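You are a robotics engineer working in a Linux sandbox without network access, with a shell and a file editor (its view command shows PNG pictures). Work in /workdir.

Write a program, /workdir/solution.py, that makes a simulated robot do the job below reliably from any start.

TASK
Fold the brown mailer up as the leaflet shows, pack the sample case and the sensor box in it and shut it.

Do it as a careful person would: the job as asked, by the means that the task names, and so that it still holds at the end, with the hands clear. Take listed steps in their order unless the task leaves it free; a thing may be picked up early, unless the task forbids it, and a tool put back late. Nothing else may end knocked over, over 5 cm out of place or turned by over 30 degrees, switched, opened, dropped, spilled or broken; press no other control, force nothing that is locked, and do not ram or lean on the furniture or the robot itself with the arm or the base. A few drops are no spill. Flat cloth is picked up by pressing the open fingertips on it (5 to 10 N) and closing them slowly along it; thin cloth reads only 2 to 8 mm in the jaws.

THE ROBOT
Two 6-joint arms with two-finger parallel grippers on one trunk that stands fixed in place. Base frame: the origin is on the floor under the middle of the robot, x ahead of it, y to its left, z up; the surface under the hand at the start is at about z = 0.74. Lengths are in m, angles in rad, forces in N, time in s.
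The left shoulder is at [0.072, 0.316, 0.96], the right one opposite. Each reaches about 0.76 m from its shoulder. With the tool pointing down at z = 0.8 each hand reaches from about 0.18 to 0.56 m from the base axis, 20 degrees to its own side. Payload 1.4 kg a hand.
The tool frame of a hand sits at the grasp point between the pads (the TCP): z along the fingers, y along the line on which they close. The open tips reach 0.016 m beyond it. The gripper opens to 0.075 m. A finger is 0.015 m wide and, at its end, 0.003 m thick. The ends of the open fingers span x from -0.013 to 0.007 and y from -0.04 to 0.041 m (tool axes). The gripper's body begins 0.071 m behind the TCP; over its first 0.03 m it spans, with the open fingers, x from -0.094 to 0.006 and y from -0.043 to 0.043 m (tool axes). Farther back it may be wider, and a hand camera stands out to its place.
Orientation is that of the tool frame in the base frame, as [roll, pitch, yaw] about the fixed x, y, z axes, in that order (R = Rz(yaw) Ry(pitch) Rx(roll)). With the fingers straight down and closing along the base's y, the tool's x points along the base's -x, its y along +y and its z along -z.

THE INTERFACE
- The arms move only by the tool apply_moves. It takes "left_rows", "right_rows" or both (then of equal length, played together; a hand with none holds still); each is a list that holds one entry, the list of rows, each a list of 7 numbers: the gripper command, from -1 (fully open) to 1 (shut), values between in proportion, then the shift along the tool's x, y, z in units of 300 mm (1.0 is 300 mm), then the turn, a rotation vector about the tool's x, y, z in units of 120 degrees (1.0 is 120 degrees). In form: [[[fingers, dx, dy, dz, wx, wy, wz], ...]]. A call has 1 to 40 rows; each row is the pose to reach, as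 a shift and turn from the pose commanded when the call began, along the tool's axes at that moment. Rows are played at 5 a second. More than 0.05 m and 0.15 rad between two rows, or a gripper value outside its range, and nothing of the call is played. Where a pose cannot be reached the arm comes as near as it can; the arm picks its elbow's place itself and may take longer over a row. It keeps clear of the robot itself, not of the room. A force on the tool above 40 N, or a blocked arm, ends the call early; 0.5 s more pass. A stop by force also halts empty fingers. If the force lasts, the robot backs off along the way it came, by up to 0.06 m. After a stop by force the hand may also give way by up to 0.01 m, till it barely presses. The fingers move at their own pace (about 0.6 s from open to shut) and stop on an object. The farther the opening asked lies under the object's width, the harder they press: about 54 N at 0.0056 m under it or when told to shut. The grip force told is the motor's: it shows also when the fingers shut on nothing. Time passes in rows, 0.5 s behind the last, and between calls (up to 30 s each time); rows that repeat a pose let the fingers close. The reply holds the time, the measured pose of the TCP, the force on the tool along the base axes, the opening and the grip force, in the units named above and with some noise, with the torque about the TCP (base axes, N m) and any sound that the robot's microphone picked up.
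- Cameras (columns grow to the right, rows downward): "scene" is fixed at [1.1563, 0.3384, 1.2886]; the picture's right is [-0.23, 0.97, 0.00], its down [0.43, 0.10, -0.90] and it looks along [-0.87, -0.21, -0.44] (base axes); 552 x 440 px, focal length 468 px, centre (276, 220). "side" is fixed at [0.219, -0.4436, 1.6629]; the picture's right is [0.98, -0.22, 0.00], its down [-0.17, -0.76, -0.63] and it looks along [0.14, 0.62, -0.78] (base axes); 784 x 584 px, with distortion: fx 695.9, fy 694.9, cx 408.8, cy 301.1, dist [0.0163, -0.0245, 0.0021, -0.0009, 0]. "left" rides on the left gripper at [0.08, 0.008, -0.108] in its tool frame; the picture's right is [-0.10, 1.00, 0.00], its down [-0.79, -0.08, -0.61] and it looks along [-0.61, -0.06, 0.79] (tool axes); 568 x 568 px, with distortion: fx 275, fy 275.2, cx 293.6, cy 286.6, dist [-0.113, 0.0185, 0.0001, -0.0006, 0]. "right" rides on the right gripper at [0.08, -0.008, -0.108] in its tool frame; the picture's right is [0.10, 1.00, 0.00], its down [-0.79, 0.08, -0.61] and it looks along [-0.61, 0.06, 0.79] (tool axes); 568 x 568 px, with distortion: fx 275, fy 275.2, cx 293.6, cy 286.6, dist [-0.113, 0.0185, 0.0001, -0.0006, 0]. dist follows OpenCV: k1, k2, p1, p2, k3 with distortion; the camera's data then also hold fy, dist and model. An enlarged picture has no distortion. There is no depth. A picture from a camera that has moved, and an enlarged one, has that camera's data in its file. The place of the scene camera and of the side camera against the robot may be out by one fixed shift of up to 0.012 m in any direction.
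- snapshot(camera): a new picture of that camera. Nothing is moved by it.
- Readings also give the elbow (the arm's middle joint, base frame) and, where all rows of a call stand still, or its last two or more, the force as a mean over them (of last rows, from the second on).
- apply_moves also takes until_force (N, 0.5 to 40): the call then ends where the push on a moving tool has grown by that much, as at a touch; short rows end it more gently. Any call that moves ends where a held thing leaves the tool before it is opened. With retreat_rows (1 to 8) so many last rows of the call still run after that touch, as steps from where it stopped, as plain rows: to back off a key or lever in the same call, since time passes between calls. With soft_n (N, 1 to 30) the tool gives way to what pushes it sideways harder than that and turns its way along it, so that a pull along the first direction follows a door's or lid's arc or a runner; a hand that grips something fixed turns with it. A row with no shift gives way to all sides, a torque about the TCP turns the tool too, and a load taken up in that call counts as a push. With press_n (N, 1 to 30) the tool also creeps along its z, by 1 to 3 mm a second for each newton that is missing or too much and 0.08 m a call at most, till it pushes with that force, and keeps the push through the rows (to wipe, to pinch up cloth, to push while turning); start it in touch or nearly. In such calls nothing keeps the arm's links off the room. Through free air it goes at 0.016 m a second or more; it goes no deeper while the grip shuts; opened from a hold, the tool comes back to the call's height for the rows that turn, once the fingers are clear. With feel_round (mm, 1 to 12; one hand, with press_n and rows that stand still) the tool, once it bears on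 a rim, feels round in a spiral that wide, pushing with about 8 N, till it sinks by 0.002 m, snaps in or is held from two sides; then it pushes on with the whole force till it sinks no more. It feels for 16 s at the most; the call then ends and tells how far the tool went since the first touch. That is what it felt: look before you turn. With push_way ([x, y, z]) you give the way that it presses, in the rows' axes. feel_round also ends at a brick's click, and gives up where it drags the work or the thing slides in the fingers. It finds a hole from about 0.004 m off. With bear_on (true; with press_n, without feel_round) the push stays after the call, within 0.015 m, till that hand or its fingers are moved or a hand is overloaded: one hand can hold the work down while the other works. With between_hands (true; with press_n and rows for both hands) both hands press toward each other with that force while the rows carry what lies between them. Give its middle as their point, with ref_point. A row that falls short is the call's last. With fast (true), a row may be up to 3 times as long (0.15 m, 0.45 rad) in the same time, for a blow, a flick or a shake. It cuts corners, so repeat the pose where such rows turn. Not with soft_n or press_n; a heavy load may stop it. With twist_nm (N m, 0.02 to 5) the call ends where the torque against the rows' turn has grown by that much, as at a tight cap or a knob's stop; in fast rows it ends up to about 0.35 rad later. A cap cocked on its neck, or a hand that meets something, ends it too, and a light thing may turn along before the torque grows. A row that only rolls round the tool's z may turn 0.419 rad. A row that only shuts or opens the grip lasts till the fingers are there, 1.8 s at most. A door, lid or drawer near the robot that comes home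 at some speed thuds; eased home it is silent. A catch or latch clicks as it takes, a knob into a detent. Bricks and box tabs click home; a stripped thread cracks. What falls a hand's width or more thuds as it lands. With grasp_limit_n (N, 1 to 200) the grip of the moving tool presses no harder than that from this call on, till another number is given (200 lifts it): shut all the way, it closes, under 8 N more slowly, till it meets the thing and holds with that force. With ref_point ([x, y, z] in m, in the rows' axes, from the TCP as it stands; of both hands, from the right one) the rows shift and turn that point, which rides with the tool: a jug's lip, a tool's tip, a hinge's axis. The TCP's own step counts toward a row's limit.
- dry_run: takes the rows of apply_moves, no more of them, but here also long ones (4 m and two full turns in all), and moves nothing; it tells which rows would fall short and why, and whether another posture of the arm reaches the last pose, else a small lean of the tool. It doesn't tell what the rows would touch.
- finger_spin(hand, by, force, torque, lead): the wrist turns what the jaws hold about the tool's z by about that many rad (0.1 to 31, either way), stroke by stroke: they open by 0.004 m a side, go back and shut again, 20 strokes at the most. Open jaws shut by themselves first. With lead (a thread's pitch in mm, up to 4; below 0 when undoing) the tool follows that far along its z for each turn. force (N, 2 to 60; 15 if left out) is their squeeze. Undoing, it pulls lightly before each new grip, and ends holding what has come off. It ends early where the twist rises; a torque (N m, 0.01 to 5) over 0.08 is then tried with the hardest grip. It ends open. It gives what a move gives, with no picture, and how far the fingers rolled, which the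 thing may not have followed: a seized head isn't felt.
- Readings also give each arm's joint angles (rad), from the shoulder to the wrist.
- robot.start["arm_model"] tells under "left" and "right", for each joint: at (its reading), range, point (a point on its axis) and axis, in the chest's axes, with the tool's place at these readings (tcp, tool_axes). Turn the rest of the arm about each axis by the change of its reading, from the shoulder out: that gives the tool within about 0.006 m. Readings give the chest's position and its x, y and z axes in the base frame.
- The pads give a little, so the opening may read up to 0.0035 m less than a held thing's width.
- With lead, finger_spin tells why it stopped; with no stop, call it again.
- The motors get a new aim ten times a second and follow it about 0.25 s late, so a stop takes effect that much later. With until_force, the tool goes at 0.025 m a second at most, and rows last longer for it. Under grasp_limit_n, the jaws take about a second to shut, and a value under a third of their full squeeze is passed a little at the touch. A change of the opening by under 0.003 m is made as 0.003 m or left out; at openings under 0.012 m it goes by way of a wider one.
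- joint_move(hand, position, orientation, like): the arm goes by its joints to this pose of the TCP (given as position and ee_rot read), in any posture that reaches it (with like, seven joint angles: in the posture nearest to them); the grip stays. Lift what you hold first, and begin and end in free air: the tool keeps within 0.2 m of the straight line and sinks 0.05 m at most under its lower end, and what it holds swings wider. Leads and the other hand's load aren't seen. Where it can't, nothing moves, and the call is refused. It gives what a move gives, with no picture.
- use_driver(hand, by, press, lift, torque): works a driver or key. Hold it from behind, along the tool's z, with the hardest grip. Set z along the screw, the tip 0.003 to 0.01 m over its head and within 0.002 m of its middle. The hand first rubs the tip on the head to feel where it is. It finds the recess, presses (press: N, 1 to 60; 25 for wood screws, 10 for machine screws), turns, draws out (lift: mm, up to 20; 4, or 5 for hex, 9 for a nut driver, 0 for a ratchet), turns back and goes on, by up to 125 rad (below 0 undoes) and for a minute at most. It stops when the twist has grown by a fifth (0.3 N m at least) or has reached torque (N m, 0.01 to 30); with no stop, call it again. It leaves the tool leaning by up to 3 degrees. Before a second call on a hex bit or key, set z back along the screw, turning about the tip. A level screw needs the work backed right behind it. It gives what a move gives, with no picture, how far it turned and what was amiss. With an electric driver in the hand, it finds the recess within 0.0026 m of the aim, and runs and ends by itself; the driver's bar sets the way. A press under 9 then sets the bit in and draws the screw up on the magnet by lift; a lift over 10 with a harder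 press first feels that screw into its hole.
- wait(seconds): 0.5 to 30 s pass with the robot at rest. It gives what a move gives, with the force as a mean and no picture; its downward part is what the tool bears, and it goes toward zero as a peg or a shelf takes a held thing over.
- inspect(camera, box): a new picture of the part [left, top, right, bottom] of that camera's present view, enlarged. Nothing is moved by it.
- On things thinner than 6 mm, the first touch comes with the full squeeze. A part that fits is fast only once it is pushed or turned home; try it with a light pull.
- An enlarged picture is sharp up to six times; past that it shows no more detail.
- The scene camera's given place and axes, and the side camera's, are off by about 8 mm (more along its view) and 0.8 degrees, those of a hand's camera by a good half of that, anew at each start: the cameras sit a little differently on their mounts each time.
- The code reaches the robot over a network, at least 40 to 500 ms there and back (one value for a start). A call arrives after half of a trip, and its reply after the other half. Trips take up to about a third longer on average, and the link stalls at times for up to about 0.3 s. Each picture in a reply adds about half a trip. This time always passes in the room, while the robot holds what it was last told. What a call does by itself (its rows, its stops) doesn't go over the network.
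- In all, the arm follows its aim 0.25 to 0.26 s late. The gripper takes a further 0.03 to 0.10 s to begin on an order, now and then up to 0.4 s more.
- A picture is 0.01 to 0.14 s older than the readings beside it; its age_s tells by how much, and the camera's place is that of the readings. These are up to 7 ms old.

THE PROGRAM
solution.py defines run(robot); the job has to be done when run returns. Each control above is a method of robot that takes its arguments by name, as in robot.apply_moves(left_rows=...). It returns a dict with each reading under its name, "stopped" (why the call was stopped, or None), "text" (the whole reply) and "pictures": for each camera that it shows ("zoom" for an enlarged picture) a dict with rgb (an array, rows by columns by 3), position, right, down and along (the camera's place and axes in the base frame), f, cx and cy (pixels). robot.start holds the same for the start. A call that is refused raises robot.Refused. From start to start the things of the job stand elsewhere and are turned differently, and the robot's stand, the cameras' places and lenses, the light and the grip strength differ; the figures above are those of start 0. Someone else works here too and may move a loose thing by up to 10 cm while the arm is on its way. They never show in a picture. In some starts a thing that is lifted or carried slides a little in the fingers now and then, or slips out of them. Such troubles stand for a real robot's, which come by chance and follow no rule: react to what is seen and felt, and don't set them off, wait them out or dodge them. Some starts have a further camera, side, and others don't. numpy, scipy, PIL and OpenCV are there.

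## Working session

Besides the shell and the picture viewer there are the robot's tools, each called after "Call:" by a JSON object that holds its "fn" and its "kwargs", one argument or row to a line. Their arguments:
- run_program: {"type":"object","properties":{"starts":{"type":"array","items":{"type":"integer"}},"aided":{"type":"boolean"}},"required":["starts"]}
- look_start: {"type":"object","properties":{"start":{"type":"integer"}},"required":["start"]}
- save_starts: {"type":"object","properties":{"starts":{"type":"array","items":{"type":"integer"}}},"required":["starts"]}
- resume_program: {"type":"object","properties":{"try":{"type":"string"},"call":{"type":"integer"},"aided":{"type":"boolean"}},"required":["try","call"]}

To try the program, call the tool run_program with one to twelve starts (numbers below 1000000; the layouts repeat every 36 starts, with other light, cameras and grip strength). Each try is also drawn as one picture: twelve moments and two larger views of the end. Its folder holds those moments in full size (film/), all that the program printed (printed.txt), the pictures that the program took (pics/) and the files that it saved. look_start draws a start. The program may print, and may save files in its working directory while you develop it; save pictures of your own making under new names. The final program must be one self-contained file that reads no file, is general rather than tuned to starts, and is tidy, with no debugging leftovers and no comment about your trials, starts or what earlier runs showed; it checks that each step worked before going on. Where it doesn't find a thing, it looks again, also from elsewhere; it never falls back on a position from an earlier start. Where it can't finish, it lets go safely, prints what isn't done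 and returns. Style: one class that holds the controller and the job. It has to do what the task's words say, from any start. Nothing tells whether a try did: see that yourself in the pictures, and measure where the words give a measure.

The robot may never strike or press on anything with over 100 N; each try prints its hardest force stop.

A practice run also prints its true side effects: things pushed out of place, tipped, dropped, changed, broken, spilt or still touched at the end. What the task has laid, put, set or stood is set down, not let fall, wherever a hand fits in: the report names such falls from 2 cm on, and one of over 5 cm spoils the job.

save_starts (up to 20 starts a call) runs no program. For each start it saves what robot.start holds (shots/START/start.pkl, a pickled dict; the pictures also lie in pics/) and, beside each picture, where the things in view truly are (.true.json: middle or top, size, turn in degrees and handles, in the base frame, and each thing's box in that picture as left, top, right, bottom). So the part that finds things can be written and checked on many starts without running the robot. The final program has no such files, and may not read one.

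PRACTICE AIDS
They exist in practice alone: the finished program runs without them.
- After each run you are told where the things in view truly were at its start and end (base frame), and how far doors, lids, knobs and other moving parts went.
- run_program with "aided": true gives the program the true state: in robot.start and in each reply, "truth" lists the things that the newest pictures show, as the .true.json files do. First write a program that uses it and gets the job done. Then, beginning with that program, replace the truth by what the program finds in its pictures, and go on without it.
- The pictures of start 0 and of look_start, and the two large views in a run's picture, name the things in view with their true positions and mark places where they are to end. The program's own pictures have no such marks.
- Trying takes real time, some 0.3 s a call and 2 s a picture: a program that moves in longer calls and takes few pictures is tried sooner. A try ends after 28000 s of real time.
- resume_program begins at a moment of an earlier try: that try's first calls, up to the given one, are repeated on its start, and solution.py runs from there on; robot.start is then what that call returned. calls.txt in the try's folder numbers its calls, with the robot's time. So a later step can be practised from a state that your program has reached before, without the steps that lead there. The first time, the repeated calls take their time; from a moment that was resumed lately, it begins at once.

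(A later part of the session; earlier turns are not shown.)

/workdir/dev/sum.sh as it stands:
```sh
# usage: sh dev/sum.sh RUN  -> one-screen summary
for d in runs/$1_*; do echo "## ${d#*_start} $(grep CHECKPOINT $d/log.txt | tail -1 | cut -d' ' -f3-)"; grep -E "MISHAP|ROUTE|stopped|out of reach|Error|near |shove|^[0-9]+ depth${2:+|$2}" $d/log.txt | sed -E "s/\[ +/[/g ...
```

Call:
{"fn": "run_program", "kwargs": {
  "starts": [104,53,59,70,63,60,40,38],
  "aided": true
}}

```text
start 104: the program ran to its end; ended at 881 s after 397 calls; force stops 0; side effects: none; picture: runs/120_start104/film.png
truly, at the start (base frame, m): brown mailer middle [0.498, -0.007, 0.741], turned 46.0 degrees; sample case middle [0.541, 0.42, 0.749], turned -74.0 degrees; brown mailer inside top [0.495, -0.004, 0.743], turned 46.0 degrees; sensor box middle [0.429, -0.358, 0.75], turned -149.0 degrees; brown mailer left inner wall middle [0.35, -0.16, 0.741], turned to 0.0 degrees (shut 90.0, open 0.0); brown mailer left wall top middle [0.375, -0.134, 0.741], turned to 0.0 degrees (shut 90.0, open 0.0); brown mailer left outer wall middle [0.4, -0.108, 0.741], turned to 0.0 degrees (shut 90.0, open 0.0); brown mailer left back ear middle [0.334, -0.036, 0.741], turned to 0.0 degrees (shut 90.0, open 0.0); brown mailer left front ear middle [0.474, -0.172, 0.741], turned to -0.0 degrees (shut 90.0, open 0.0); brown mailer left lid wing middle [0.271, 0.043, 0.741], turned to 0.0 degrees (shut 90.0, open 0.0); brown mailer back wall middle [0.426, 0.062, 0.741], turned to -0.0 degrees (shut 90.0, open 0.0); brown mailer tuck flap middle [0.289, 0.195, 0.741], turned to -0.0 degrees (shut 90.0, open 0.0); brown mailer front wall middle [0.569, -0.075, 0.741],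 turned to 0.0 degrees (shut 90.0, open 0.0); brown mailer lid middle [0.356, 0.13, 0.741], turned to 0.0 degrees (shut 90.0, open 0.0); brown mailer right lid wing middle [0.439, 0.218, 0.741], turned to 0.0 degrees (shut 90.0, open 0.0)
truly, at the end (base frame, m): brown mailer middle [0.399, -0.003, 0.741], turned -88.0 degrees; sample case middle [0.37, -0.006, 0.752], turned 93.0 degrees; brown mailer inside top [0.403, -0.003, 0.743], turned -88.0 degrees; sensor box middle [0.438, -0.003, 0.753], turned -87.0 degrees; brown mailer right wall top middle [0.403, -0.108, 0.806], turned to 93.3 degrees (shut 90.0, open 0.0); brown mailer left wall top middle [0.395, 0.102, 0.806], turned to 93.0 degrees (shut 90.0, open 0.0); brown mailer right outer wall middle [0.404, -0.111, 0.774], turned to 89.6 degrees (shut 90.0, open 0.0); brown mailer right front ear middle [0.367, -0.109, 0.773], turned to 89.6 degrees (shut 90.0, open 0.0); brown mailer left outer wall middle [0.395, 0.106, 0.774], turned to 89.6 degrees (shut 90.0, open 0.0); brown mailer right lid wing middle [0.403, -0.1, 0.78], turned to 89.1 degrees (shut 90.0, open 0.0); brown mailer right inner wall middle [0.403, -0.104, 0.774], turned to 86.0 degrees (shut 90.0, open 0.0); brown mailer left lid wing middle [0.396, 0.094, 0.78], turned to 89.1 degrees (shut 90.0, open 0.0); brown mailer left front ear middle [0.359, 0.101, 0.773], turned to 89.6 degrees (shut 90.0, open 0.0); brown mailer left inner wall middle [0.396, 0.098, 0.774], turned to 86.4 degrees (shut 90.0, open 0.0); brown mailer left back ear middle [0.431, 0.104, 0.772], turned to 89.6 degrees (shut 90.0, open 0.0); brown mailer right back ear middle [0.439, -0.106, 0.772], turned to 89.6 degrees (shut 90.0, open 0.0)
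truly, parts that move: brown mailer left inner wall turns from 90 (shut) to 0 (open) degrees: 0 at the start, 0 to 107.8 on the way, 86.4 at the end; brown mailer left wall top turns from 90 (shut) to 0 (open) degrees: 0 at the start, 0 to 99.3 on the way, 93 at the end; brown mailer left outer wall turns from 90 (shut) to 0 (open) degrees: 0 at the start, 0 to 102 on the way, 89.6 at the end; brown mailer left back ear turns from 90 (shut) to 0 (open) degrees: 0 at the start, 0 to 128.8 on the way, 89.6 at the end; brown mailer left front ear turns from 90 (shut) to 0 (open) degrees: -0 at the start, -0 to 131.6 on the way, 89.6 at the end; brown mailer left lid wing turns from 90 (shut) to 0 (open) degrees: 0 at the start, -0.5 to 94.4 on the way, 89.1 at the end; brown mailer back wall turns from 90 (shut) to 0 (open) degrees: -0 at the start, -0 to 92 on the way, 91.1 at the end; brown mailer tuck flap turns from 90 (shut) to 0 (open) degrees: -0 at the start, -0.4 to 125.8 on the way, 88.7 at the end
The mailer is folded, packed and shut.

start 53: the program ran to its end; ended at 1102 s after 516 calls; force stops 0; side effects: none; picture: runs/120_start53/film.png
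truly, at the start (base frame, m): brown mailer middle [0.388, 0.045, 0.741], turned -79.0 degrees; sample case middle [0.531, 0.441, 0.749], turned 135.0 degrees; brown mailer inside top [0.392, 0.046, 0.743], turned -79.0 degrees; sensor box middle [0.612, -0.17, 0.75], turned -129.0 degrees; brown mailer left outer wall middle [0.362, 0.183, 0.741], turned to 0.0 degrees (shut 90.0, open 0.0); brown mailer left wall top middle [0.355, 0.219, 0.741], turned to 0.0 degrees (shut 90.0, open 0.0); brown mailer left inner wall middle [0.348, 0.253, 0.741], turned to 0.0 degrees (shut 90.0, open 0.0); brown mailer left back ear middle [0.459, 0.196, 0.741], turned to 0.0 degrees (shut 90.0, open 0.0); brown mailer left front ear middle [0.267, 0.159, 0.741], turned to -0.0 degrees (shut 90.0, open 0.0); brown mailer back wall middle [0.486, 0.064, 0.741], turned to -0.0 degrees (shut 90.0, open 0.0); brown mailer left lid wing middle [0.559, 0.202, 0.741], turned to 0.0 degrees (shut 90.0, open 0.0); brown mailer front wall middle [0.292, 0.026, 0.741], turned to 0.0 degrees (shut 90.0, open 0.0); brown mailer lid middle [0.581, 0.082, 0.741], turned to -0.0 degrees (shut 90.0, open 0.0); brown mailer right outer wall middle [0.415, -0.093, 0.741], turned to 0.0 degrees (shut 90.0, open 0.0); brown mailer right inner wall middle [0.429, -0.163, 0.741], turned to 0.0 degrees (shut 90.0, open 0.0); brown mailer right back ear middle [0.51, -0.069, 0.741], turned to 0.0 degrees (shut 90.0, open 0.0)
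truly, at the end (base frame, m): brown mailer middle [0.422, -0.013, 0.741], turned -85.0 degrees; sample case middle [0.392, -0.021, 0.752], turned 94.0 degrees; brown mailer inside top [0.426, -0.013, 0.743], turned -85.0 degrees; sensor box middle [0.46, -0.019, 0.753], turned -84.0 degrees; brown mailer right wall top middle [0.431, -0.118, 0.806], turned to 94.7 degrees (shut 90.0, open 0.0); brown mailer left wall top middle [0.413, 0.092, 0.806], turned to 93.7 degrees (shut 90.0, open 0.0); brown mailer right front ear middle [0.394, -0.121, 0.773], turned to 89.6 degrees (shut 90.0, open 0.0); brown mailer right outer wall middle [0.431, -0.121, 0.774], turned to 89.6 degrees (shut 90.0, open 0.0); brown mailer right lid wing middle [0.43, -0.11, 0.78], turned to 89.1 degrees (shut 90.0, open 0.0); brown mailer right inner wall middle [0.43, -0.114, 0.774], turned to 84.7 degrees (shut 90.0, open 0.0); brown mailer left outer wall middle [0.412, 0.095, 0.774], turned to 89.6 degrees (shut 90.0, open 0.0); brown mailer left front ear middle [0.376, 0.089, 0.773], turned to 89.6 degrees (shut 90.0, open 0.0); brown mailer left lid wing middle [0.413, 0.084, 0.78], turned to 89.1 degrees (shut 90.0, open 0.0); brown mailer right back ear middle [0.467, -0.115, 0.772], turned to 89.6 degrees (shut 90.0, open 0.0); brown mailer left inner wall middle [0.413, 0.088, 0.774], turned to 85.7 degrees (shut 90.0, open 0.0); brown mailer left back ear middle [0.448, 0.095, 0.772], turned to 89.6 degrees (shut 90.0, open 0.0)
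truly, parts that move: brown mailer left outer wall turns from 90 (shut) to 0 (open) degrees: 0 at the start, 0 to 101.2 on the way, 89.6 at the end; brown mailer left wall top turns from 90 (shut) to 0 (open) degrees: 0 at the start, 0 to 99.4 on the way, 93.7 at the end; brown mailer left inner wall turns from 90 (shut) to 0 (open) degrees: 0 at the start, 0 to 105.3 on the way, 85.7 at the end; brown mailer left back ear turns from 90 (shut) to 0 (open) degrees: 0 at the start, 0 to 123.4 on the way, 89.6 at the end; brown mailer left front ear turns from 90 (shut) to 0 (open) degrees: -0 at the start, -0 to 130.9 on the way, 89.6 at the end; brown mailer back wall turns from 90 (shut) to 0 (open) degrees: -0 at the start, -0 to 92 on the way, 91.2 at the end; brown mailer left lid wing turns from 90 (shut) to 0 (open) degrees: 0 at the start, -0.7 to 92.1 on the way, 89.1 at the end; brown mailer front wall turns from 90 (shut) to 0 (open) degrees: 0 at the start, -1 to 92 on the way, 89.1 at the end
Trying again to clear the things out of the way: the sensor box slipped out.
Trying again to fold the mailer up: the front wall is out of reach.
Trying again to pack the things: the sensor box slipped out.
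The mailer is folded, packed and shut.

start 59: the program ran to its end; ended at 955 s after 422 calls; force stops 0; side effects: none; picture: runs/120_start59/film.png
truly, at the start (base frame, m): brown mailer middle [0.358, 0.316, 0.741], turned 154.0 degrees; sample case middle [0.289, 0.573, 0.749], turned -20.0 degrees; brown mailer inside top [0.357, 0.312, 0.743], turned 154.0 degrees; sensor box middle [0.484, -0.257, 0.75], turned 41.0 degrees; brown mailer right front ear middle [0.279, 0.462, 0.741], turned to -0.0 degrees (shut 90.0, open 0.0); brown mailer right outer wall middle [0.231, 0.377, 0.741], turned to -0.0 degrees (shut 90.0, open 0.0); brown mailer right wall top middle [0.199, 0.392, 0.741], turned to -0.0 degrees (shut 90.0, open 0.0); brown mailer right inner wall middle [0.167, 0.408, 0.741], turned to -0.0 degrees (shut 90.0, open 0.0); brown mailer front wall middle [0.401, 0.405, 0.741], turned to 0.0 degrees (shut 90.0, open 0.0); brown mailer right back ear middle [0.194, 0.286, 0.741], turned to 0.0 degrees (shut 90.0, open 0.0); brown mailer back wall middle [0.315, 0.226, 0.741], turned to -0.0 degrees (shut 90.0, open 0.0); brown mailer left front ear middle [0.522, 0.346, 0.741], turned to -0.0 degrees (shut 90.0, open 0.0); brown mailer right lid wing middle [0.163, 0.19, 0.741], turned to 0.0 degrees (shut 90.0, open 0.0); brown mailer left outer wall middle [0.485, 0.255, 0.741], turned to 0.0 degrees (shut 90.0, open 0.0); brown mailer lid middle [0.273, 0.139, 0.741], turned to -0.0 degrees (shut 90.0, open 0.0); brown mailer left back ear middle [0.438, 0.169, 0.741], turned to 0.0 degrees (shut 90.0, open 0.0)
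truly, at the end (base frame, m): brown mailer middle [0.401, -0.004, 0.741], turned -88.0 degrees; sample case middle [0.371, -0.006, 0.752], turned 92.0 degrees; brown mailer inside top [0.405, -0.004, 0.743], turned -88.0 degrees; sensor box middle [0.438, -0.006, 0.753], turned 92.0 degrees; brown mailer right wall top middle [0.405, -0.109, 0.806], turned to 93.0 degrees (shut 90.0, open 0.0); brown mailer left wall top middle [0.397, 0.101, 0.806], turned to 93.7 degrees (shut 90.0, open 0.0); brown mailer right outer wall middle [0.405, -0.112, 0.774], turned to 89.6 degrees (shut 90.0, open 0.0); brown mailer right front ear middle [0.368, -0.11, 0.773], turned to 89.6 degrees (shut 90.0, open 0.0); brown mailer right lid wing middle [0.405, -0.101, 0.78], turned to 89.1 degrees (shut 90.0, open 0.0); brown mailer right inner wall middle [0.405, -0.105, 0.774], turned to 86.3 degrees (shut 90.0, open 0.0); brown mailer left outer wall middle [0.397, 0.105, 0.774], turned to 89.6 degrees (shut 90.0, open 0.0); brown mailer left lid wing middle [0.397, 0.094, 0.78], turned to 89.1 degrees (shut 90.0, open 0.0); brown mailer left front ear middle [0.36, 0.1, 0.773], turned to 89.6 degrees (shut 90.0, open 0.0); brown mailer left inner wall middle [0.397, 0.098, 0.774], turned to 85.7 degrees (shut 90.0, open 0.0); brown mailer left back ear middle [0.433, 0.103, 0.772], turned to 89.6 degrees (shut 90.0, open 0.0); brown mailer lid middle [0.401, -0.004, 0.804], turned to 90.9 degrees (shut 90.0, open 0.0)
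truly, parts that move: brown mailer right front ear turns from 90 (shut) to 0 (open) degrees: -0 at the start, -0 to 131.3 on the way, 89.6 at the end; brown mailer right outer wall turns from 90 (shut) to 0 (open) degrees: -0 at the start, -0 to 101.8 on the way, 89.6 at the end; brown mailer right wall top turns from 90 (shut) to 0 (open) degrees: -0 at the start, -0 to 98.4 on the way, 93 at the end; brown mailer right inner wall turns from 90 (shut) to 0 (open) degrees: -0 at the start, -0 to 111.3 on the way, 86.3 at the end; brown mailer front wall turns from 90 (shut) to 0 (open) degrees: 0 at the start, -1.2 to 92 on the way, 89.2 at the end; brown mailer right back ear turns from 90 (shut) to 0 (open) degrees: 0 at the start, 0 to 128.6 on the way, 89.6 at the end; brown mailer back wall turns from 90 (shut) to 0 (open) degrees: -0 at the start, -0.3 to 92 on the way, 91.1 at the end; brown mailer left front ear turns from 90 (shut) to 0 (open) degrees: -0 at the start, -0 to 132.3 on the way, 89.6 at the end
The mailer is folded, packed and shut.

start 70: the program ran to its end; ended at 1259 s after 502 calls; force stops 0; side effects: none; picture: runs/120_start70/film.png
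truly, at the start (base frame, m): brown mailer middle [0.372, 0.141, 0.741], turned -177.0 degrees; sample case middle [0.402, 0.397, 0.749], turned -155.0 degrees; brown mailer inside top [0.372, 0.137, 0.743], turned -177.0 degrees; sensor box middle [0.594, -0.283, 0.75], turned 33.0 degrees; brown mailer tuck flap middle [0.388, -0.149, 0.741], turned to -0.0 degrees (shut 90.0, open 0.0); brown mailer right front ear middle [0.231, 0.231, 0.741], turned to -0.0 degrees (shut 90.0, open 0.0); brown mailer front wall middle [0.366, 0.24, 0.741], turned to 0.0 degrees (shut 90.0, open 0.0); brown mailer lid middle [0.383, -0.055, 0.741], turned to 0.0 degrees (shut 90.0, open 0.0); brown mailer right lid wing middle [0.262, -0.063, 0.741], turned to 0.0 degrees (shut 90.0, open 0.0)
truly, at the end (base frame, m): brown mailer middle [0.408, -0.01, 0.741], turned -89.0 degrees; sample case middle [0.378, -0.009, 0.752], turned 91.0 degrees; brown mailer inside top [0.412, -0.01, 0.743], turned -89.0 degrees; sensor box middle [0.445, -0.008, 0.753], turned 92.0 degrees; brown mailer right wall top middle [0.41, -0.115, 0.806], turned to 94.1 degrees (shut 90.0, open 0.0); brown mailer left wall top middle [0.405, 0.095, 0.806], turned to 93.0 degrees (shut 90.0, open 0.0); brown mailer right outer wall middle [0.41, -0.119, 0.774], turned to 89.6 degrees (shut 90.0, open 0.0); brown mailer right front ear middle [0.373, -0.116, 0.773], turned to 89.6 degrees (shut 90.0, open 0.0); brown mailer right lid wing middle [0.409, -0.107, 0.78], turned to 89.1 degrees (shut 90.0, open 0.0); brown mailer right inner wall middle [0.41, -0.111, 0.774], turned to 85.3 degrees (shut 90.0, open 0.0); brown mailer right back ear middle [0.446, -0.114, 0.772], turned to 89.6 degrees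 (shut 90.0, open 0.0); brown mailer left outer wall middle [0.405, 0.098, 0.774], turned to 89.6 degrees (shut 90.0, open 0.0); brown mailer left front ear middle [0.368, 0.094, 0.773], turned to 89.6 degrees (shut 90.0, open 0.0); brown mailer left lid wing middle [0.405, 0.087, 0.78], turned to 89.1 degrees (shut 90.0, open 0.0); brown mailer left inner wall middle [0.405, 0.091, 0.774], turned to 86.4 degrees (shut 90.0, open 0.0); brown mailer left back ear middle [0.441, 0.096, 0.772], turned to 89.6 degrees (shut 90.0, open 0.0)
truly, parts that move: brown mailer tuck flap turns from 90 (shut) to 0 (open) degrees: -0 at the start, -0.1 to 126.9 on the way, 88.8 at the end; brown mailer right front ear turns from 90 (shut) to 0 (open) degrees: -0 at the start, -0 to 133.1 on the way, 89.6 at the end; brown mailer front wall turns from 90 (shut) to 0 (open) degrees: 0 at the start, -1 to 92 on the way, 89.2 at the end; brown mailer lid turns from 90 (shut) to 0 (open) degrees: 0 at the start, -1.4 to 90.9 on the way, 90.9 at the end; brown mailer right lid wing turns from 90 (shut) to 0 (open) degrees: 0 at the start, 0 to 93.4 on the way, 89.1 at the end; brown mailer left lid wing turns from 90 (shut) to 0 (open) degrees: 0 at the start, 0 to 94 on the way, 89.1 at the end; brown mailer back wall turns from 90 (shut) to 0 (open) degrees: -0 at the start, -0 to 92 on the way, 91.2 at the end; brown mailer right back ear turns from 90 (shut) to 0 (open) degrees: 0 at the start, 0 to 127.5 on the way, 89.6 at the end
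Trying again to crease the blank: the back ear is out of reach.
Trying again to fold the mailer up: the front wall is out of reach.
The mailer is folded, packed and shut.

start 63: the program ran to its end; ended at 1007 s after 432 calls; force stops 0; side effects: none; picture: runs/120_start63/film.png
truly, at the start (base frame, m): brown mailer middle [0.539, 0.043, 0.741], turned 94.0 degrees; sample case middle [0.388, 0.29, 0.749], turned -143.0 degrees; brown mailer inside top [0.535, 0.043, 0.743], turned 94.0 degrees; sensor box middle [0.537, -0.27, 0.75], turned 165.0 degrees; brown mailer right lid wing middle [0.333, 0.15, 0.741], turned to 0.0 degrees (shut 90.0, open 0.0); brown mailer right back ear middle [0.432, 0.171, 0.741], turned to 0.0 degrees (shut 90.0, open 0.0); brown mailer right wall top middle [0.526, 0.219, 0.741], turned to 0.0 degrees (shut 90.0, open 0.0); brown mailer right inner wall middle [0.524, 0.255, 0.741], turned to 0.0 degrees (shut 90.0, open 0.0); brown mailer right outer wall middle [0.529, 0.184, 0.741], turned to 0.0 degrees (shut 90.0, open 0.0); brown mailer lid middle [0.343, 0.029, 0.741], turned to 0.0 degrees (shut 90.0, open 0.0); brown mailer back wall middle [0.44, 0.036, 0.741], turned to -0.0 degrees (shut 90.0, open 0.0); brown mailer tuck flap middle [0.249, 0.022, 0.741], turned to -0.0 degrees (shut 90.0, open 0.0); brown mailer right front ear middle [0.627, 0.185, 0.741], turned to -0.0 degrees (shut 90.0, open 0.0); brown mailer left lid wing middle [0.35, -0.092, 0.741], turned to 0.0 degrees (shut 90.0, open 0.0); brown mailer front wall middle [0.637, 0.05, 0.741], turned to 0.0 degrees (shut 90.0, open 0.0); brown mailer left back ear middle [0.451, -0.099, 0.741], turned to 0.0 degrees (shut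 90.0, open 0.0)
truly, at the end (base frame, m): brown mailer middle [0.403, -0.005, 0.741], turned -87.0 degrees; sample case middle [0.372, -0.012, 0.752], turned 91.0 degrees; brown mailer inside top [0.407, -0.005, 0.743], turned -87.0 degrees; sensor box middle [0.442, -0.01, 0.753], turned -88.0 degrees; brown mailer right wall top middle [0.408, -0.11, 0.806], turned to 93.1 degrees (shut 90.0, open 0.0); brown mailer left wall top middle [0.398, 0.1, 0.806], turned to 93.0 degrees (shut 90.0, open 0.0); brown mailer right outer wall middle [0.408, -0.113, 0.774], turned to 89.6 degrees (shut 90.0, open 0.0); brown mailer right front ear middle [0.371, -0.112, 0.773], turned to 89.6 degrees (shut 90.0, open 0.0); brown mailer right lid wing middle [0.407, -0.102, 0.78], turned to 89.1 degrees (shut 90.0, open 0.0); brown mailer right inner wall middle [0.407, -0.106, 0.774], turned to 86.3 degrees (shut 90.0, open 0.0); brown mailer left outer wall middle [0.398, 0.103, 0.774], turned to 89.6 degrees (shut 90.0, open 0.0); brown mailer left lid wing middle [0.398, 0.092, 0.78], turned to 89.1 degrees (shut 90.0, open 0.0); brown mailer left front ear middle [0.361, 0.098, 0.773], turned to 89.6 degrees (shut 90.0, open 0.0); brown mailer right back ear middle [0.443, -0.108, 0.772], turned to 89.6 degrees (shut 90.0, open 0.0); brown mailer left inner wall middle [0.398, 0.096, 0.774], turned to 86.4 degrees (shut 90.0, open 0.0); brown mailer left back ear middle [0.434, 0.102, 0.772], turned to 89.6 degrees (shut 90.0, open 0.0)
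truly, parts that move: brown mailer right lid wing turns from 90 (shut) to 0 (open) degrees: 0 at the start, 0 to 93.7 on the way, 89.1 at the end; brown mailer right back ear turns from 90 (shut) to 0 (open) degrees: 0 at the start, 0 to 131.6 on the way, 89.6 at the end; brown mailer right wall top turns from 90 (shut) to 0 (open) degrees: 0 at the start, 0 to 99.1 on the way, 93.1 at the end; brown mailer right inner wall turns from 90 (shut) to 0 (open) degrees: 0 at the start, 0 to 108.5 on the way, 86.3 at the end; brown mailer right outer wall turns from 90 (shut) to 0 (open) degrees: 0 at the start, 0 to 101.5 on the way, 89.6 at the end; brown mailer lid turns from 90 (shut) to 0 (open) degrees: 0 at the start, -1.4 to 90.9 on the way, 90.9 at the end; brown mailer back wall turns from 90 (shut) to 0 (open) degrees: -0 at the start, -0.4 to 92 on the way, 91.2 at the end; brown mailer tuck flap turns from 90 (shut) to 0 (open) degrees: -0 at the start, -0 to 128.7 on the way, 88.8 at the end
The mailer is folded, packed and shut.

start 60: the program ran to its end; ended at 1060 s after 455 calls; force stops 0; side effects: none; picture: runs/120_start60/film.png
truly, at the start (base frame, m): brown mailer middle [0.375, -0.133, 0.741], turned 33.0 degrees; sample case middle [0.352, 0.318, 0.749], turned -15.0 degrees; brown mailer inside top [0.373, -0.129, 0.743], turned 33.0 degrees; sensor box middle [0.329, -0.409, 0.75], turned 6.0 degrees; brown mailer left front ear middle [0.315, -0.288, 0.741], turned to -0.0 degrees (shut 90.0, open 0.0); brown mailer left outer wall middle [0.256, -0.209, 0.741], turned to 0.0 degrees (shut 90.0, open 0.0); brown mailer left wall top middle [0.226, -0.229, 0.741], turned to 0.0 degrees (shut 90.0, open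 0.0); brown mailer front wall middle [0.429, -0.216, 0.741], turned to 0.0 degrees (shut 90.0, open 0.0); brown mailer left inner wall middle [0.197, -0.248, 0.741], turned to 0.0 degrees (shut 90.0, open 0.0); brown mailer left back ear middle [0.208, -0.124, 0.741], turned to 0.0 degrees (shut 90.0, open 0.0); brown mailer back wall middle [0.321, -0.049, 0.741], turned to -0.0 degrees (shut 90.0, open 0.0); brown mailer right front ear middle [0.541, -0.141, 0.741], turned to -0.0 degrees (shut 90.0, open 0.0); brown mailer right outer wall middle [0.493, -0.056, 0.741], turned to 0.0 degrees (shut 90.0, open 0.0); brown mailer left lid wing middle [0.165, -0.033, 0.741], turned to 0.0 degrees (shut 90.0, open 0.0); brown mailer lid middle [0.268, 0.032, 0.741], turned to 0.0 degrees (shut 90.0, open 0.0); brown mailer right back ear middle [0.435, 0.023, 0.741], turned to 0.0 degrees (shut 90.0, open 0.0)
truly, at the end (base frame, m): brown mailer middle [0.396, -0.005, 0.741], turned -87.0 degrees; sample case middle [0.367, -0.012, 0.752], turned -86.0 degrees; brown mailer inside top [0.4, -0.005, 0.743], turned -87.0 degrees; sensor box middle [0.435, -0.007, 0.753], turned 93.0 degrees; brown mailer right wall top middle [0.401, -0.11, 0.806], turned to 93.6 degrees (shut 90.0, open 0.0); brown mailer left wall top middle [0.39, 0.1, 0.806], turned to 93.5 degrees (shut 90.0, open 0.0); brown mailer right outer wall middle [0.401, -0.113, 0.774], turned to 89.6 degrees (shut 90.0, open 0.0); brown mailer right front ear middle [0.364, -0.112, 0.773], turned to 89.6 degrees (shut 90.0, open 0.0); brown mailer right lid wing middle [0.401, -0.102, 0.78], turned to 89.1 degrees (shut 90.0, open 0.0); brown mailer right inner wall middle [0.401, -0.106, 0.774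], turned to 85.8 degrees (shut 90.0, open 0.0); brown mailer left outer wall middle [0.39, 0.104, 0.774], turned to 89.6 degrees (shut 90.0, open 0.0); brown mailer left lid wing middle [0.39, 0.092, 0.78], turned to 89.1 degrees (shut 90.0, open 0.0); brown mailer right back ear middle [0.437, -0.108, 0.772], turned to 89.6 degrees (shut 90.0, open 0.0); brown mailer left inner wall middle [0.39, 0.096, 0.774], turned to 85.8 degrees (shut 90.0, open 0.0); brown mailer left front ear middle [0.353, 0.098, 0.773], turned to 89.6 degrees (shut 90.0, open 0.0); brown mailer left back ear middle [0.426, 0.102, 0.772], turned to 89.6 degrees (shut 90.0, open 0.0)
truly, parts that move: brown mailer left front ear turns from 90 (shut) to 0 (open) degrees: -0 at the start, -0 to 132.1 on the way, 89.6 at the end; brown mailer left outer wall turns from 90 (shut) to 0 (open) degrees: 0 at the start, 0 to 101.4 on the way, 89.6 at the end; brown mailer left wall top turns from 90 (shut) to 0 (open) degrees: 0 at the start, 0 to 99 on the way, 93.5 at the end; brown mailer front wall turns from 90 (shut) to 0 (open) degrees: 0 at the start, -0.4 to 92 on the way, 89.2 at the end; brown mailer left inner wall turns from 90 (shut) to 0 (open) degrees: 0 at the start, -0.1 to 108.3 on the way, 85.8 at the end; brown mailer left back ear turns from 90 (shut) to 0 (open) degrees: 0 at the start, 0 to 130.4 on the way, 89.6 at the end; brown mailer back wall turns from 90 (shut) to 0 (open) degrees: -0 at the start, -0.1 to 92 on the way, 91.1 at the end; brown mailer right front ear turns from 90 (shut) to 0 (open) degrees: -0 at the start, -0 to 132.5 on the way, 89.6 at the end
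Trying again to fold the mailer up: the back wall does not stay up.
The mailer is folded, packed and shut.

start 40: the program ran to its end; ended at 924 s after 427 calls; force stops 0; side effects: none; picture: runs/120_start40/film.png
truly, at the start (base frame, m): brown mailer middle [0.467, 0.093, 0.741], turned -165.0 degrees; sample case middle [0.374, 0.407, 0.749], turned -57.0 degrees; brown mailer inside top [0.468, 0.09, 0.743], turned -165.0 degrees; sensor box middle [0.461, -0.361, 0.75], turned 82.0 degrees; brown mailer right front ear middle [0.311, 0.153, 0.741], turned to -0.0 degrees (shut 90.0, open 0.0); brown mailer front wall middle [0.441, 0.189, 0.741], turned to 0.0 degrees (shut 90.0, open 0.0); brown mailer right outer wall middle [0.331, 0.057, 0.741], turned to -0.0 degrees (shut 90.0, open 0.0); brown mailer right wall top middle [0.296, 0.048, 0.741], turned to -0.0 degrees (shut 90.0, open 0.0); brown mailer right inner wall middle [0.262, 0.038, 0.741], turned to -0.0 degrees (shut 90.0, open 0.0); brown mailer left front ear middle [0.572, 0.223, 0.741], turned to -0.0 degrees (shut 90.0, open 0.0); brown mailer right back ear middle [0.362, -0.036, 0.741], turned to 0.0 degrees (shut 90.0, open 0.0); brown mailer back wall middle [0.492, -0.002, 0.741], turned to -0.0 degrees (shut 90.0, open 0.0); brown mailer left outer wall middle [0.603, 0.13, 0.741], turned to 0.0 degrees (shut 90.0, open 0.0); brown mailer left wall top middle [0.638, 0.139, 0.741], turned to 0.0 degrees (shut 90.0, open 0.0); brown mailer left back ear middle [0.622, 0.034, 0.741], turned to 0.0 degrees (shut 90.0, open 0.0); brown mailer left inner wall middle [0.672, 0.149, 0.741], turned to 0.0 degrees (shut 90.0, open 0.0)
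truly, at the end (base frame, m): brown mailer middle [0.402, -0.003, 0.741], turned -88.0 degrees; sample case middle [0.373, -0.004, 0.752], turned 92.0 degrees; brown mailer right wall top middle [0.407, -0.108, 0.806], turned to 93.2 degrees (shut 90.0, open 0.0); brown mailer left wall top middle [0.398, 0.102, 0.806], turned to 93.6 degrees (shut 90.0, open 0.0); brown mailer right outer wall middle [0.407, -0.112, 0.774], turned to 89.6 degrees (shut 90.0, open 0.0); brown mailer right front ear middle [0.37, -0.11, 0.773], turned to 89.6 degrees (shut 90.0, open 0.0); brown mailer right lid wing middle [0.406, -0.1, 0.78], turned to 89.1 degrees (shut 90.0, open 0.0); brown mailer left outer wall middle [0.398, 0.105, 0.774], turned to 89.6 degrees (shut 90.0, open 0.0); brown mailer right inner wall middle [0.407, -0.104, 0.774], turned to 86.2 degrees (shut 90.0, open 0.0); brown mailer left lid wing middle [0.398, 0.094, 0.78], turned to 89.1 degrees (shut 90.0, open 0.0); brown mailer left front ear middle [0.361, 0.1, 0.773], turned to 89.6 degrees (shut 90.0, open 0.0); brown mailer left inner wall middle [0.398, 0.098, 0.774], turned to 85.8 degrees (shut 90.0, open 0.0); brown mailer left back ear middle [0.434, 0.103, 0.772], turned to 89.6 degrees (shut 90.0, open 0.0); brown mailer lid middle [0.403, -0.003, 0.804], turned to 90.9 degrees (shut 90.0, open 0.0); brown mailer front wall middle [0.335, -0.006, 0.774], turned to 89.2 degrees (shut 90.0, open 0.0); brown mailer tuck flap middle [0.338, -0.006, 0.773], turned to 88.8 degrees (shut 90.0, open 0.0)
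truly, parts that move: brown mailer right front ear turns from 90 (shut) to 0 (open) degrees: -0 at the start, -0 to 131.5 on the way, 89.6 at the end; brown mailer front wall turns from 90 (shut) to 0 (open) degrees: 0 at the start, -0.9 to 92 on the way, 89.2 at the end; brown mailer right outer wall turns from 90 (shut) to 0 (open) degrees: -0 at the start, -0 to 100.3 on the way, 89.6 at the end; brown mailer right wall top turns from 90 (shut) to 0 (open) degrees: -0 at the start, -0 to 98.8 on the way, 93.2 at the end; brown mailer right inner wall turns from 90 (shut) to 0 (open) degrees: -0 at the start, -0 to 110.9 on the way, 86.2 at the end; brown mailer left front ear turns from 90 (shut) to 0 (open) degrees: -0 at the start, -0 to 130.7 on the way, 89.6 at the end; brown mailer right back ear turns from 90 (shut) to 0 (open) degrees: 0 at the start, 0 to 129.8 on the way, 89.6 at the end; brown mailer back wall turns from 90 (shut) to 0 (open) degrees: -0 at the start, -0.1 to 92 on the way, 91.2 at the end
The mailer is folded, packed and shut.

start 38: the program ran to its end; ended at 883 s after 414 calls; force stops 0; side effects: none; picture: runs/120_start38/film.png
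truly, at the start (base frame, m): brown mailer middle [0.328, 0.041, 0.741], turned -80.0 degrees; sample case middle [0.576, 0.309, 0.749], turned 44.0 degrees; brown mailer inside top [0.332, 0.042, 0.743], turned -80.0 degrees; sensor box middle [0.513, -0.152, 0.75], turned -106.0 degrees; brown mailer left inner wall middle [0.29, 0.25, 0.741], turned to 0.0 degrees (shut 90.0, open 0.0); brown mailer left wall top middle [0.296, 0.215, 0.741], turned to 0.0 degrees (shut 90.0, open 0.0); brown mailer right inner wall middle [0.366, -0.168, 0.741], turned to 0.0 degrees (shut 90.0, open 0.0); brown mailer right wall top middle [0.36, -0.133, 0.741], turned to 0.0 degrees (shut 90.0, open 0.0); brown mailer left outer wall middle [0.302, 0.18, 0.741], turned to 0.0 degrees (shut 90.0, open 0.0); brown mailer right front ear middle [0.256, -0.109, 0.741], turned to -0.0 degrees (shut 90.0, open 0.0); brown mailer left front ear middle [0.207, 0.156, 0.741], turned to -0.0 degrees (shut 90.0, open 0.0); brown mailer left back ear middle [0.4, 0.191, 0.741], turned to 0.0 degrees (shut 90.0, open 0.0); brown mailer right outer wall middle [0.353, -0.098, 0.741], turned to 0.0 degrees (shut 90.0, open 0.0)
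truly, at the end (base frame, m): brown mailer middle [0.407, -0.005, 0.741], turned -88.0 degrees; sample case middle [0.376, -0.012, 0.752], turned -88.0 degrees; brown mailer inside top [0.411, -0.005, 0.743], turned -88.0 degrees; sensor box middle [0.448, -0.009, 0.753], turned -89.0 degrees; brown mailer right wall top middle [0.411, -0.11, 0.806], turned to 94.0 degrees (shut 90.0, open 0.0); brown mailer left wall top middle [0.404, 0.1, 0.806], turned to 93.2 degrees (shut 90.0, open 0.0); brown mailer right outer wall middle [0.411, -0.113, 0.774], turned to 89.6 degrees (shut 90.0, open 0.0); brown mailer right front ear middle [0.374, -0.111, 0.773], turned to 89.6 degrees (shut 90.0, open 0.0); brown mailer right lid wing middle [0.411, -0.102, 0.78], turned to 89.1 degrees (shut 90.0, open 0.0); brown mailer right inner wall middle [0.411, -0.106, 0.774], turned to 85.4 degrees (shut 90.0, open 0.0); brown mailer left outer wall middle [0.404, 0.103, 0.774], turned to 89.6 degrees (shut 90.0, open 0.0); brown mailer left front ear middle [0.367, 0.099, 0.773], turned to 89.6 degrees (shut 90.0, open 0.0); brown mailer left lid wing middle [0.404, 0.092, 0.78], turned to 89.1 degrees (shut 90.0, open 0.0); brown mailer left inner wall middle [0.404, 0.096, 0.774], turned to 86.1 degrees (shut 90.0, open 0.0); brown mailer right back ear middle [0.447, -0.109, 0.772], turned to 89.6 degrees (shut 90.0, open 0.0); brown mailer left back ear middle [0.44, 0.101, 0.772], turned to 89.6 degrees (shut 90.0, open 0.0)
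truly, parts that move: brown mailer left inner wall turns from 90 (shut) to 0 (open) degrees: 0 at the start, 0 to 106.2 on the way, 86.1 at the end; brown mailer left wall top turns from 90 (shut) to 0 (open) degrees: 0 at the start, 0 to 99.2 on the way, 93.2 at the end; brown mailer right inner wall turns from 90 (shut) to 0 (open) degrees: 0 at the start, 0 to 109.9 on the way, 85.4 at the end; brown mailer right wall top turns from 90 (shut) to 0 (open) degrees: 0 at the start, 0 to 97.5 on the way, 94 at the end; brown mailer left outer wall turns from 90 (shut) to 0 (open) degrees: 0 at the start, 0 to 101.2 on the way, 89.6 at the end; brown mailer right front ear turns from 90 (shut) to 0 (open) degrees: -0 at the start, -0 to 130.6 on the way, 89.6 at the end; brown mailer left front ear turns from 90 (shut) to 0 (open) degrees: -0 at the start, -0 to 131.5 on the way, 89.6 at the end; brown mailer left back ear turns from 90 (shut) to 0 (open) degrees: 0 at the start, 0 to 127.7 on the way, 89.6 at the end
The mailer is folded, packed and shut.
```

```bash
cd /workdir; cat > dev/final.sh <<'Q'
cat src/[a-z]_*.py | grep -Ev '^\s*self\.(note|rep|peek|tell|mishap)\b' > solution.py; python3 -m py_compile solution.py && wc -l solution.py
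Q
W=130 H=9 sh dev/sum.sh 120 "ANEW|STOP|choose" | grep -v depth
```

```text
## 104 work t 879.4 real 1101 cpu 49
129 choose 12.37
290 sample case near [467.3 362.7 -75.3] 0.94
## 38 work t 881.8 real 1089 cpu 72
149 choose 7.64
## 40 work t 922.9 real 1141 cpu 51
412 > stopped in row 3 (right hand): the held thing left the tool; the commanded pose is now the measured one
## 53 work t 1100.6 real 1352 cpu 209
40 > stopped in row 7 (right hand): the held thing left the tool; the commanded pose is now the measured one
62 MISHAP the sensor box slipped out [clear_away, park, carry]
185 MISHAP the front wall is out of reach [fold_tray, crease_wall, crank]
206 choose 10.05
407 MISHAP the sensor box slipped out [pack, stow, lay, lift, carry]
432 sensor box near [549. -413.8 -118.5] 1.0
490 > right hand out of reach, approached as far as the arm can: row 10 (row 10: the arm would meet the other arm; short by 0.009 
490 ANEW right [10.6 -2.2 1.3]
## 59 work t 953.3 real 1178 cpu 72
45 shove [358.5 312.7 154.3]
50 shoved l err [4.2 2.5 -1.4] gap 0.0 box[320. 244. 171.]
57 choose 8.95
57 choose 8.95
151 choose 11.89
## 60 work t 1057.7 real 1317 cpu 134
156 MISHAP the back wall does not stay up [fold_tray, crease_wall]
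## 63 work t 1005.6 real 1203 cpu 89
167 choose 13.6
## 70 work t 1257.0 real 1595 cpu 291
45 shove [371.7 141.8 -176.8]
50 shoved l err [4.1 -12.8 1.7] gap 0.0 box[367. 50. -163.]
57 choose 9.48
57 choose 9.48
71 > right hand out of reach, approached as far as the arm can: row 7 (row 7: the arm would meet the robots body; short by 0.005 m
74 choose 6.27
74 choose 6.27
78 ANEW right [16.6 1.8 9.8]
```

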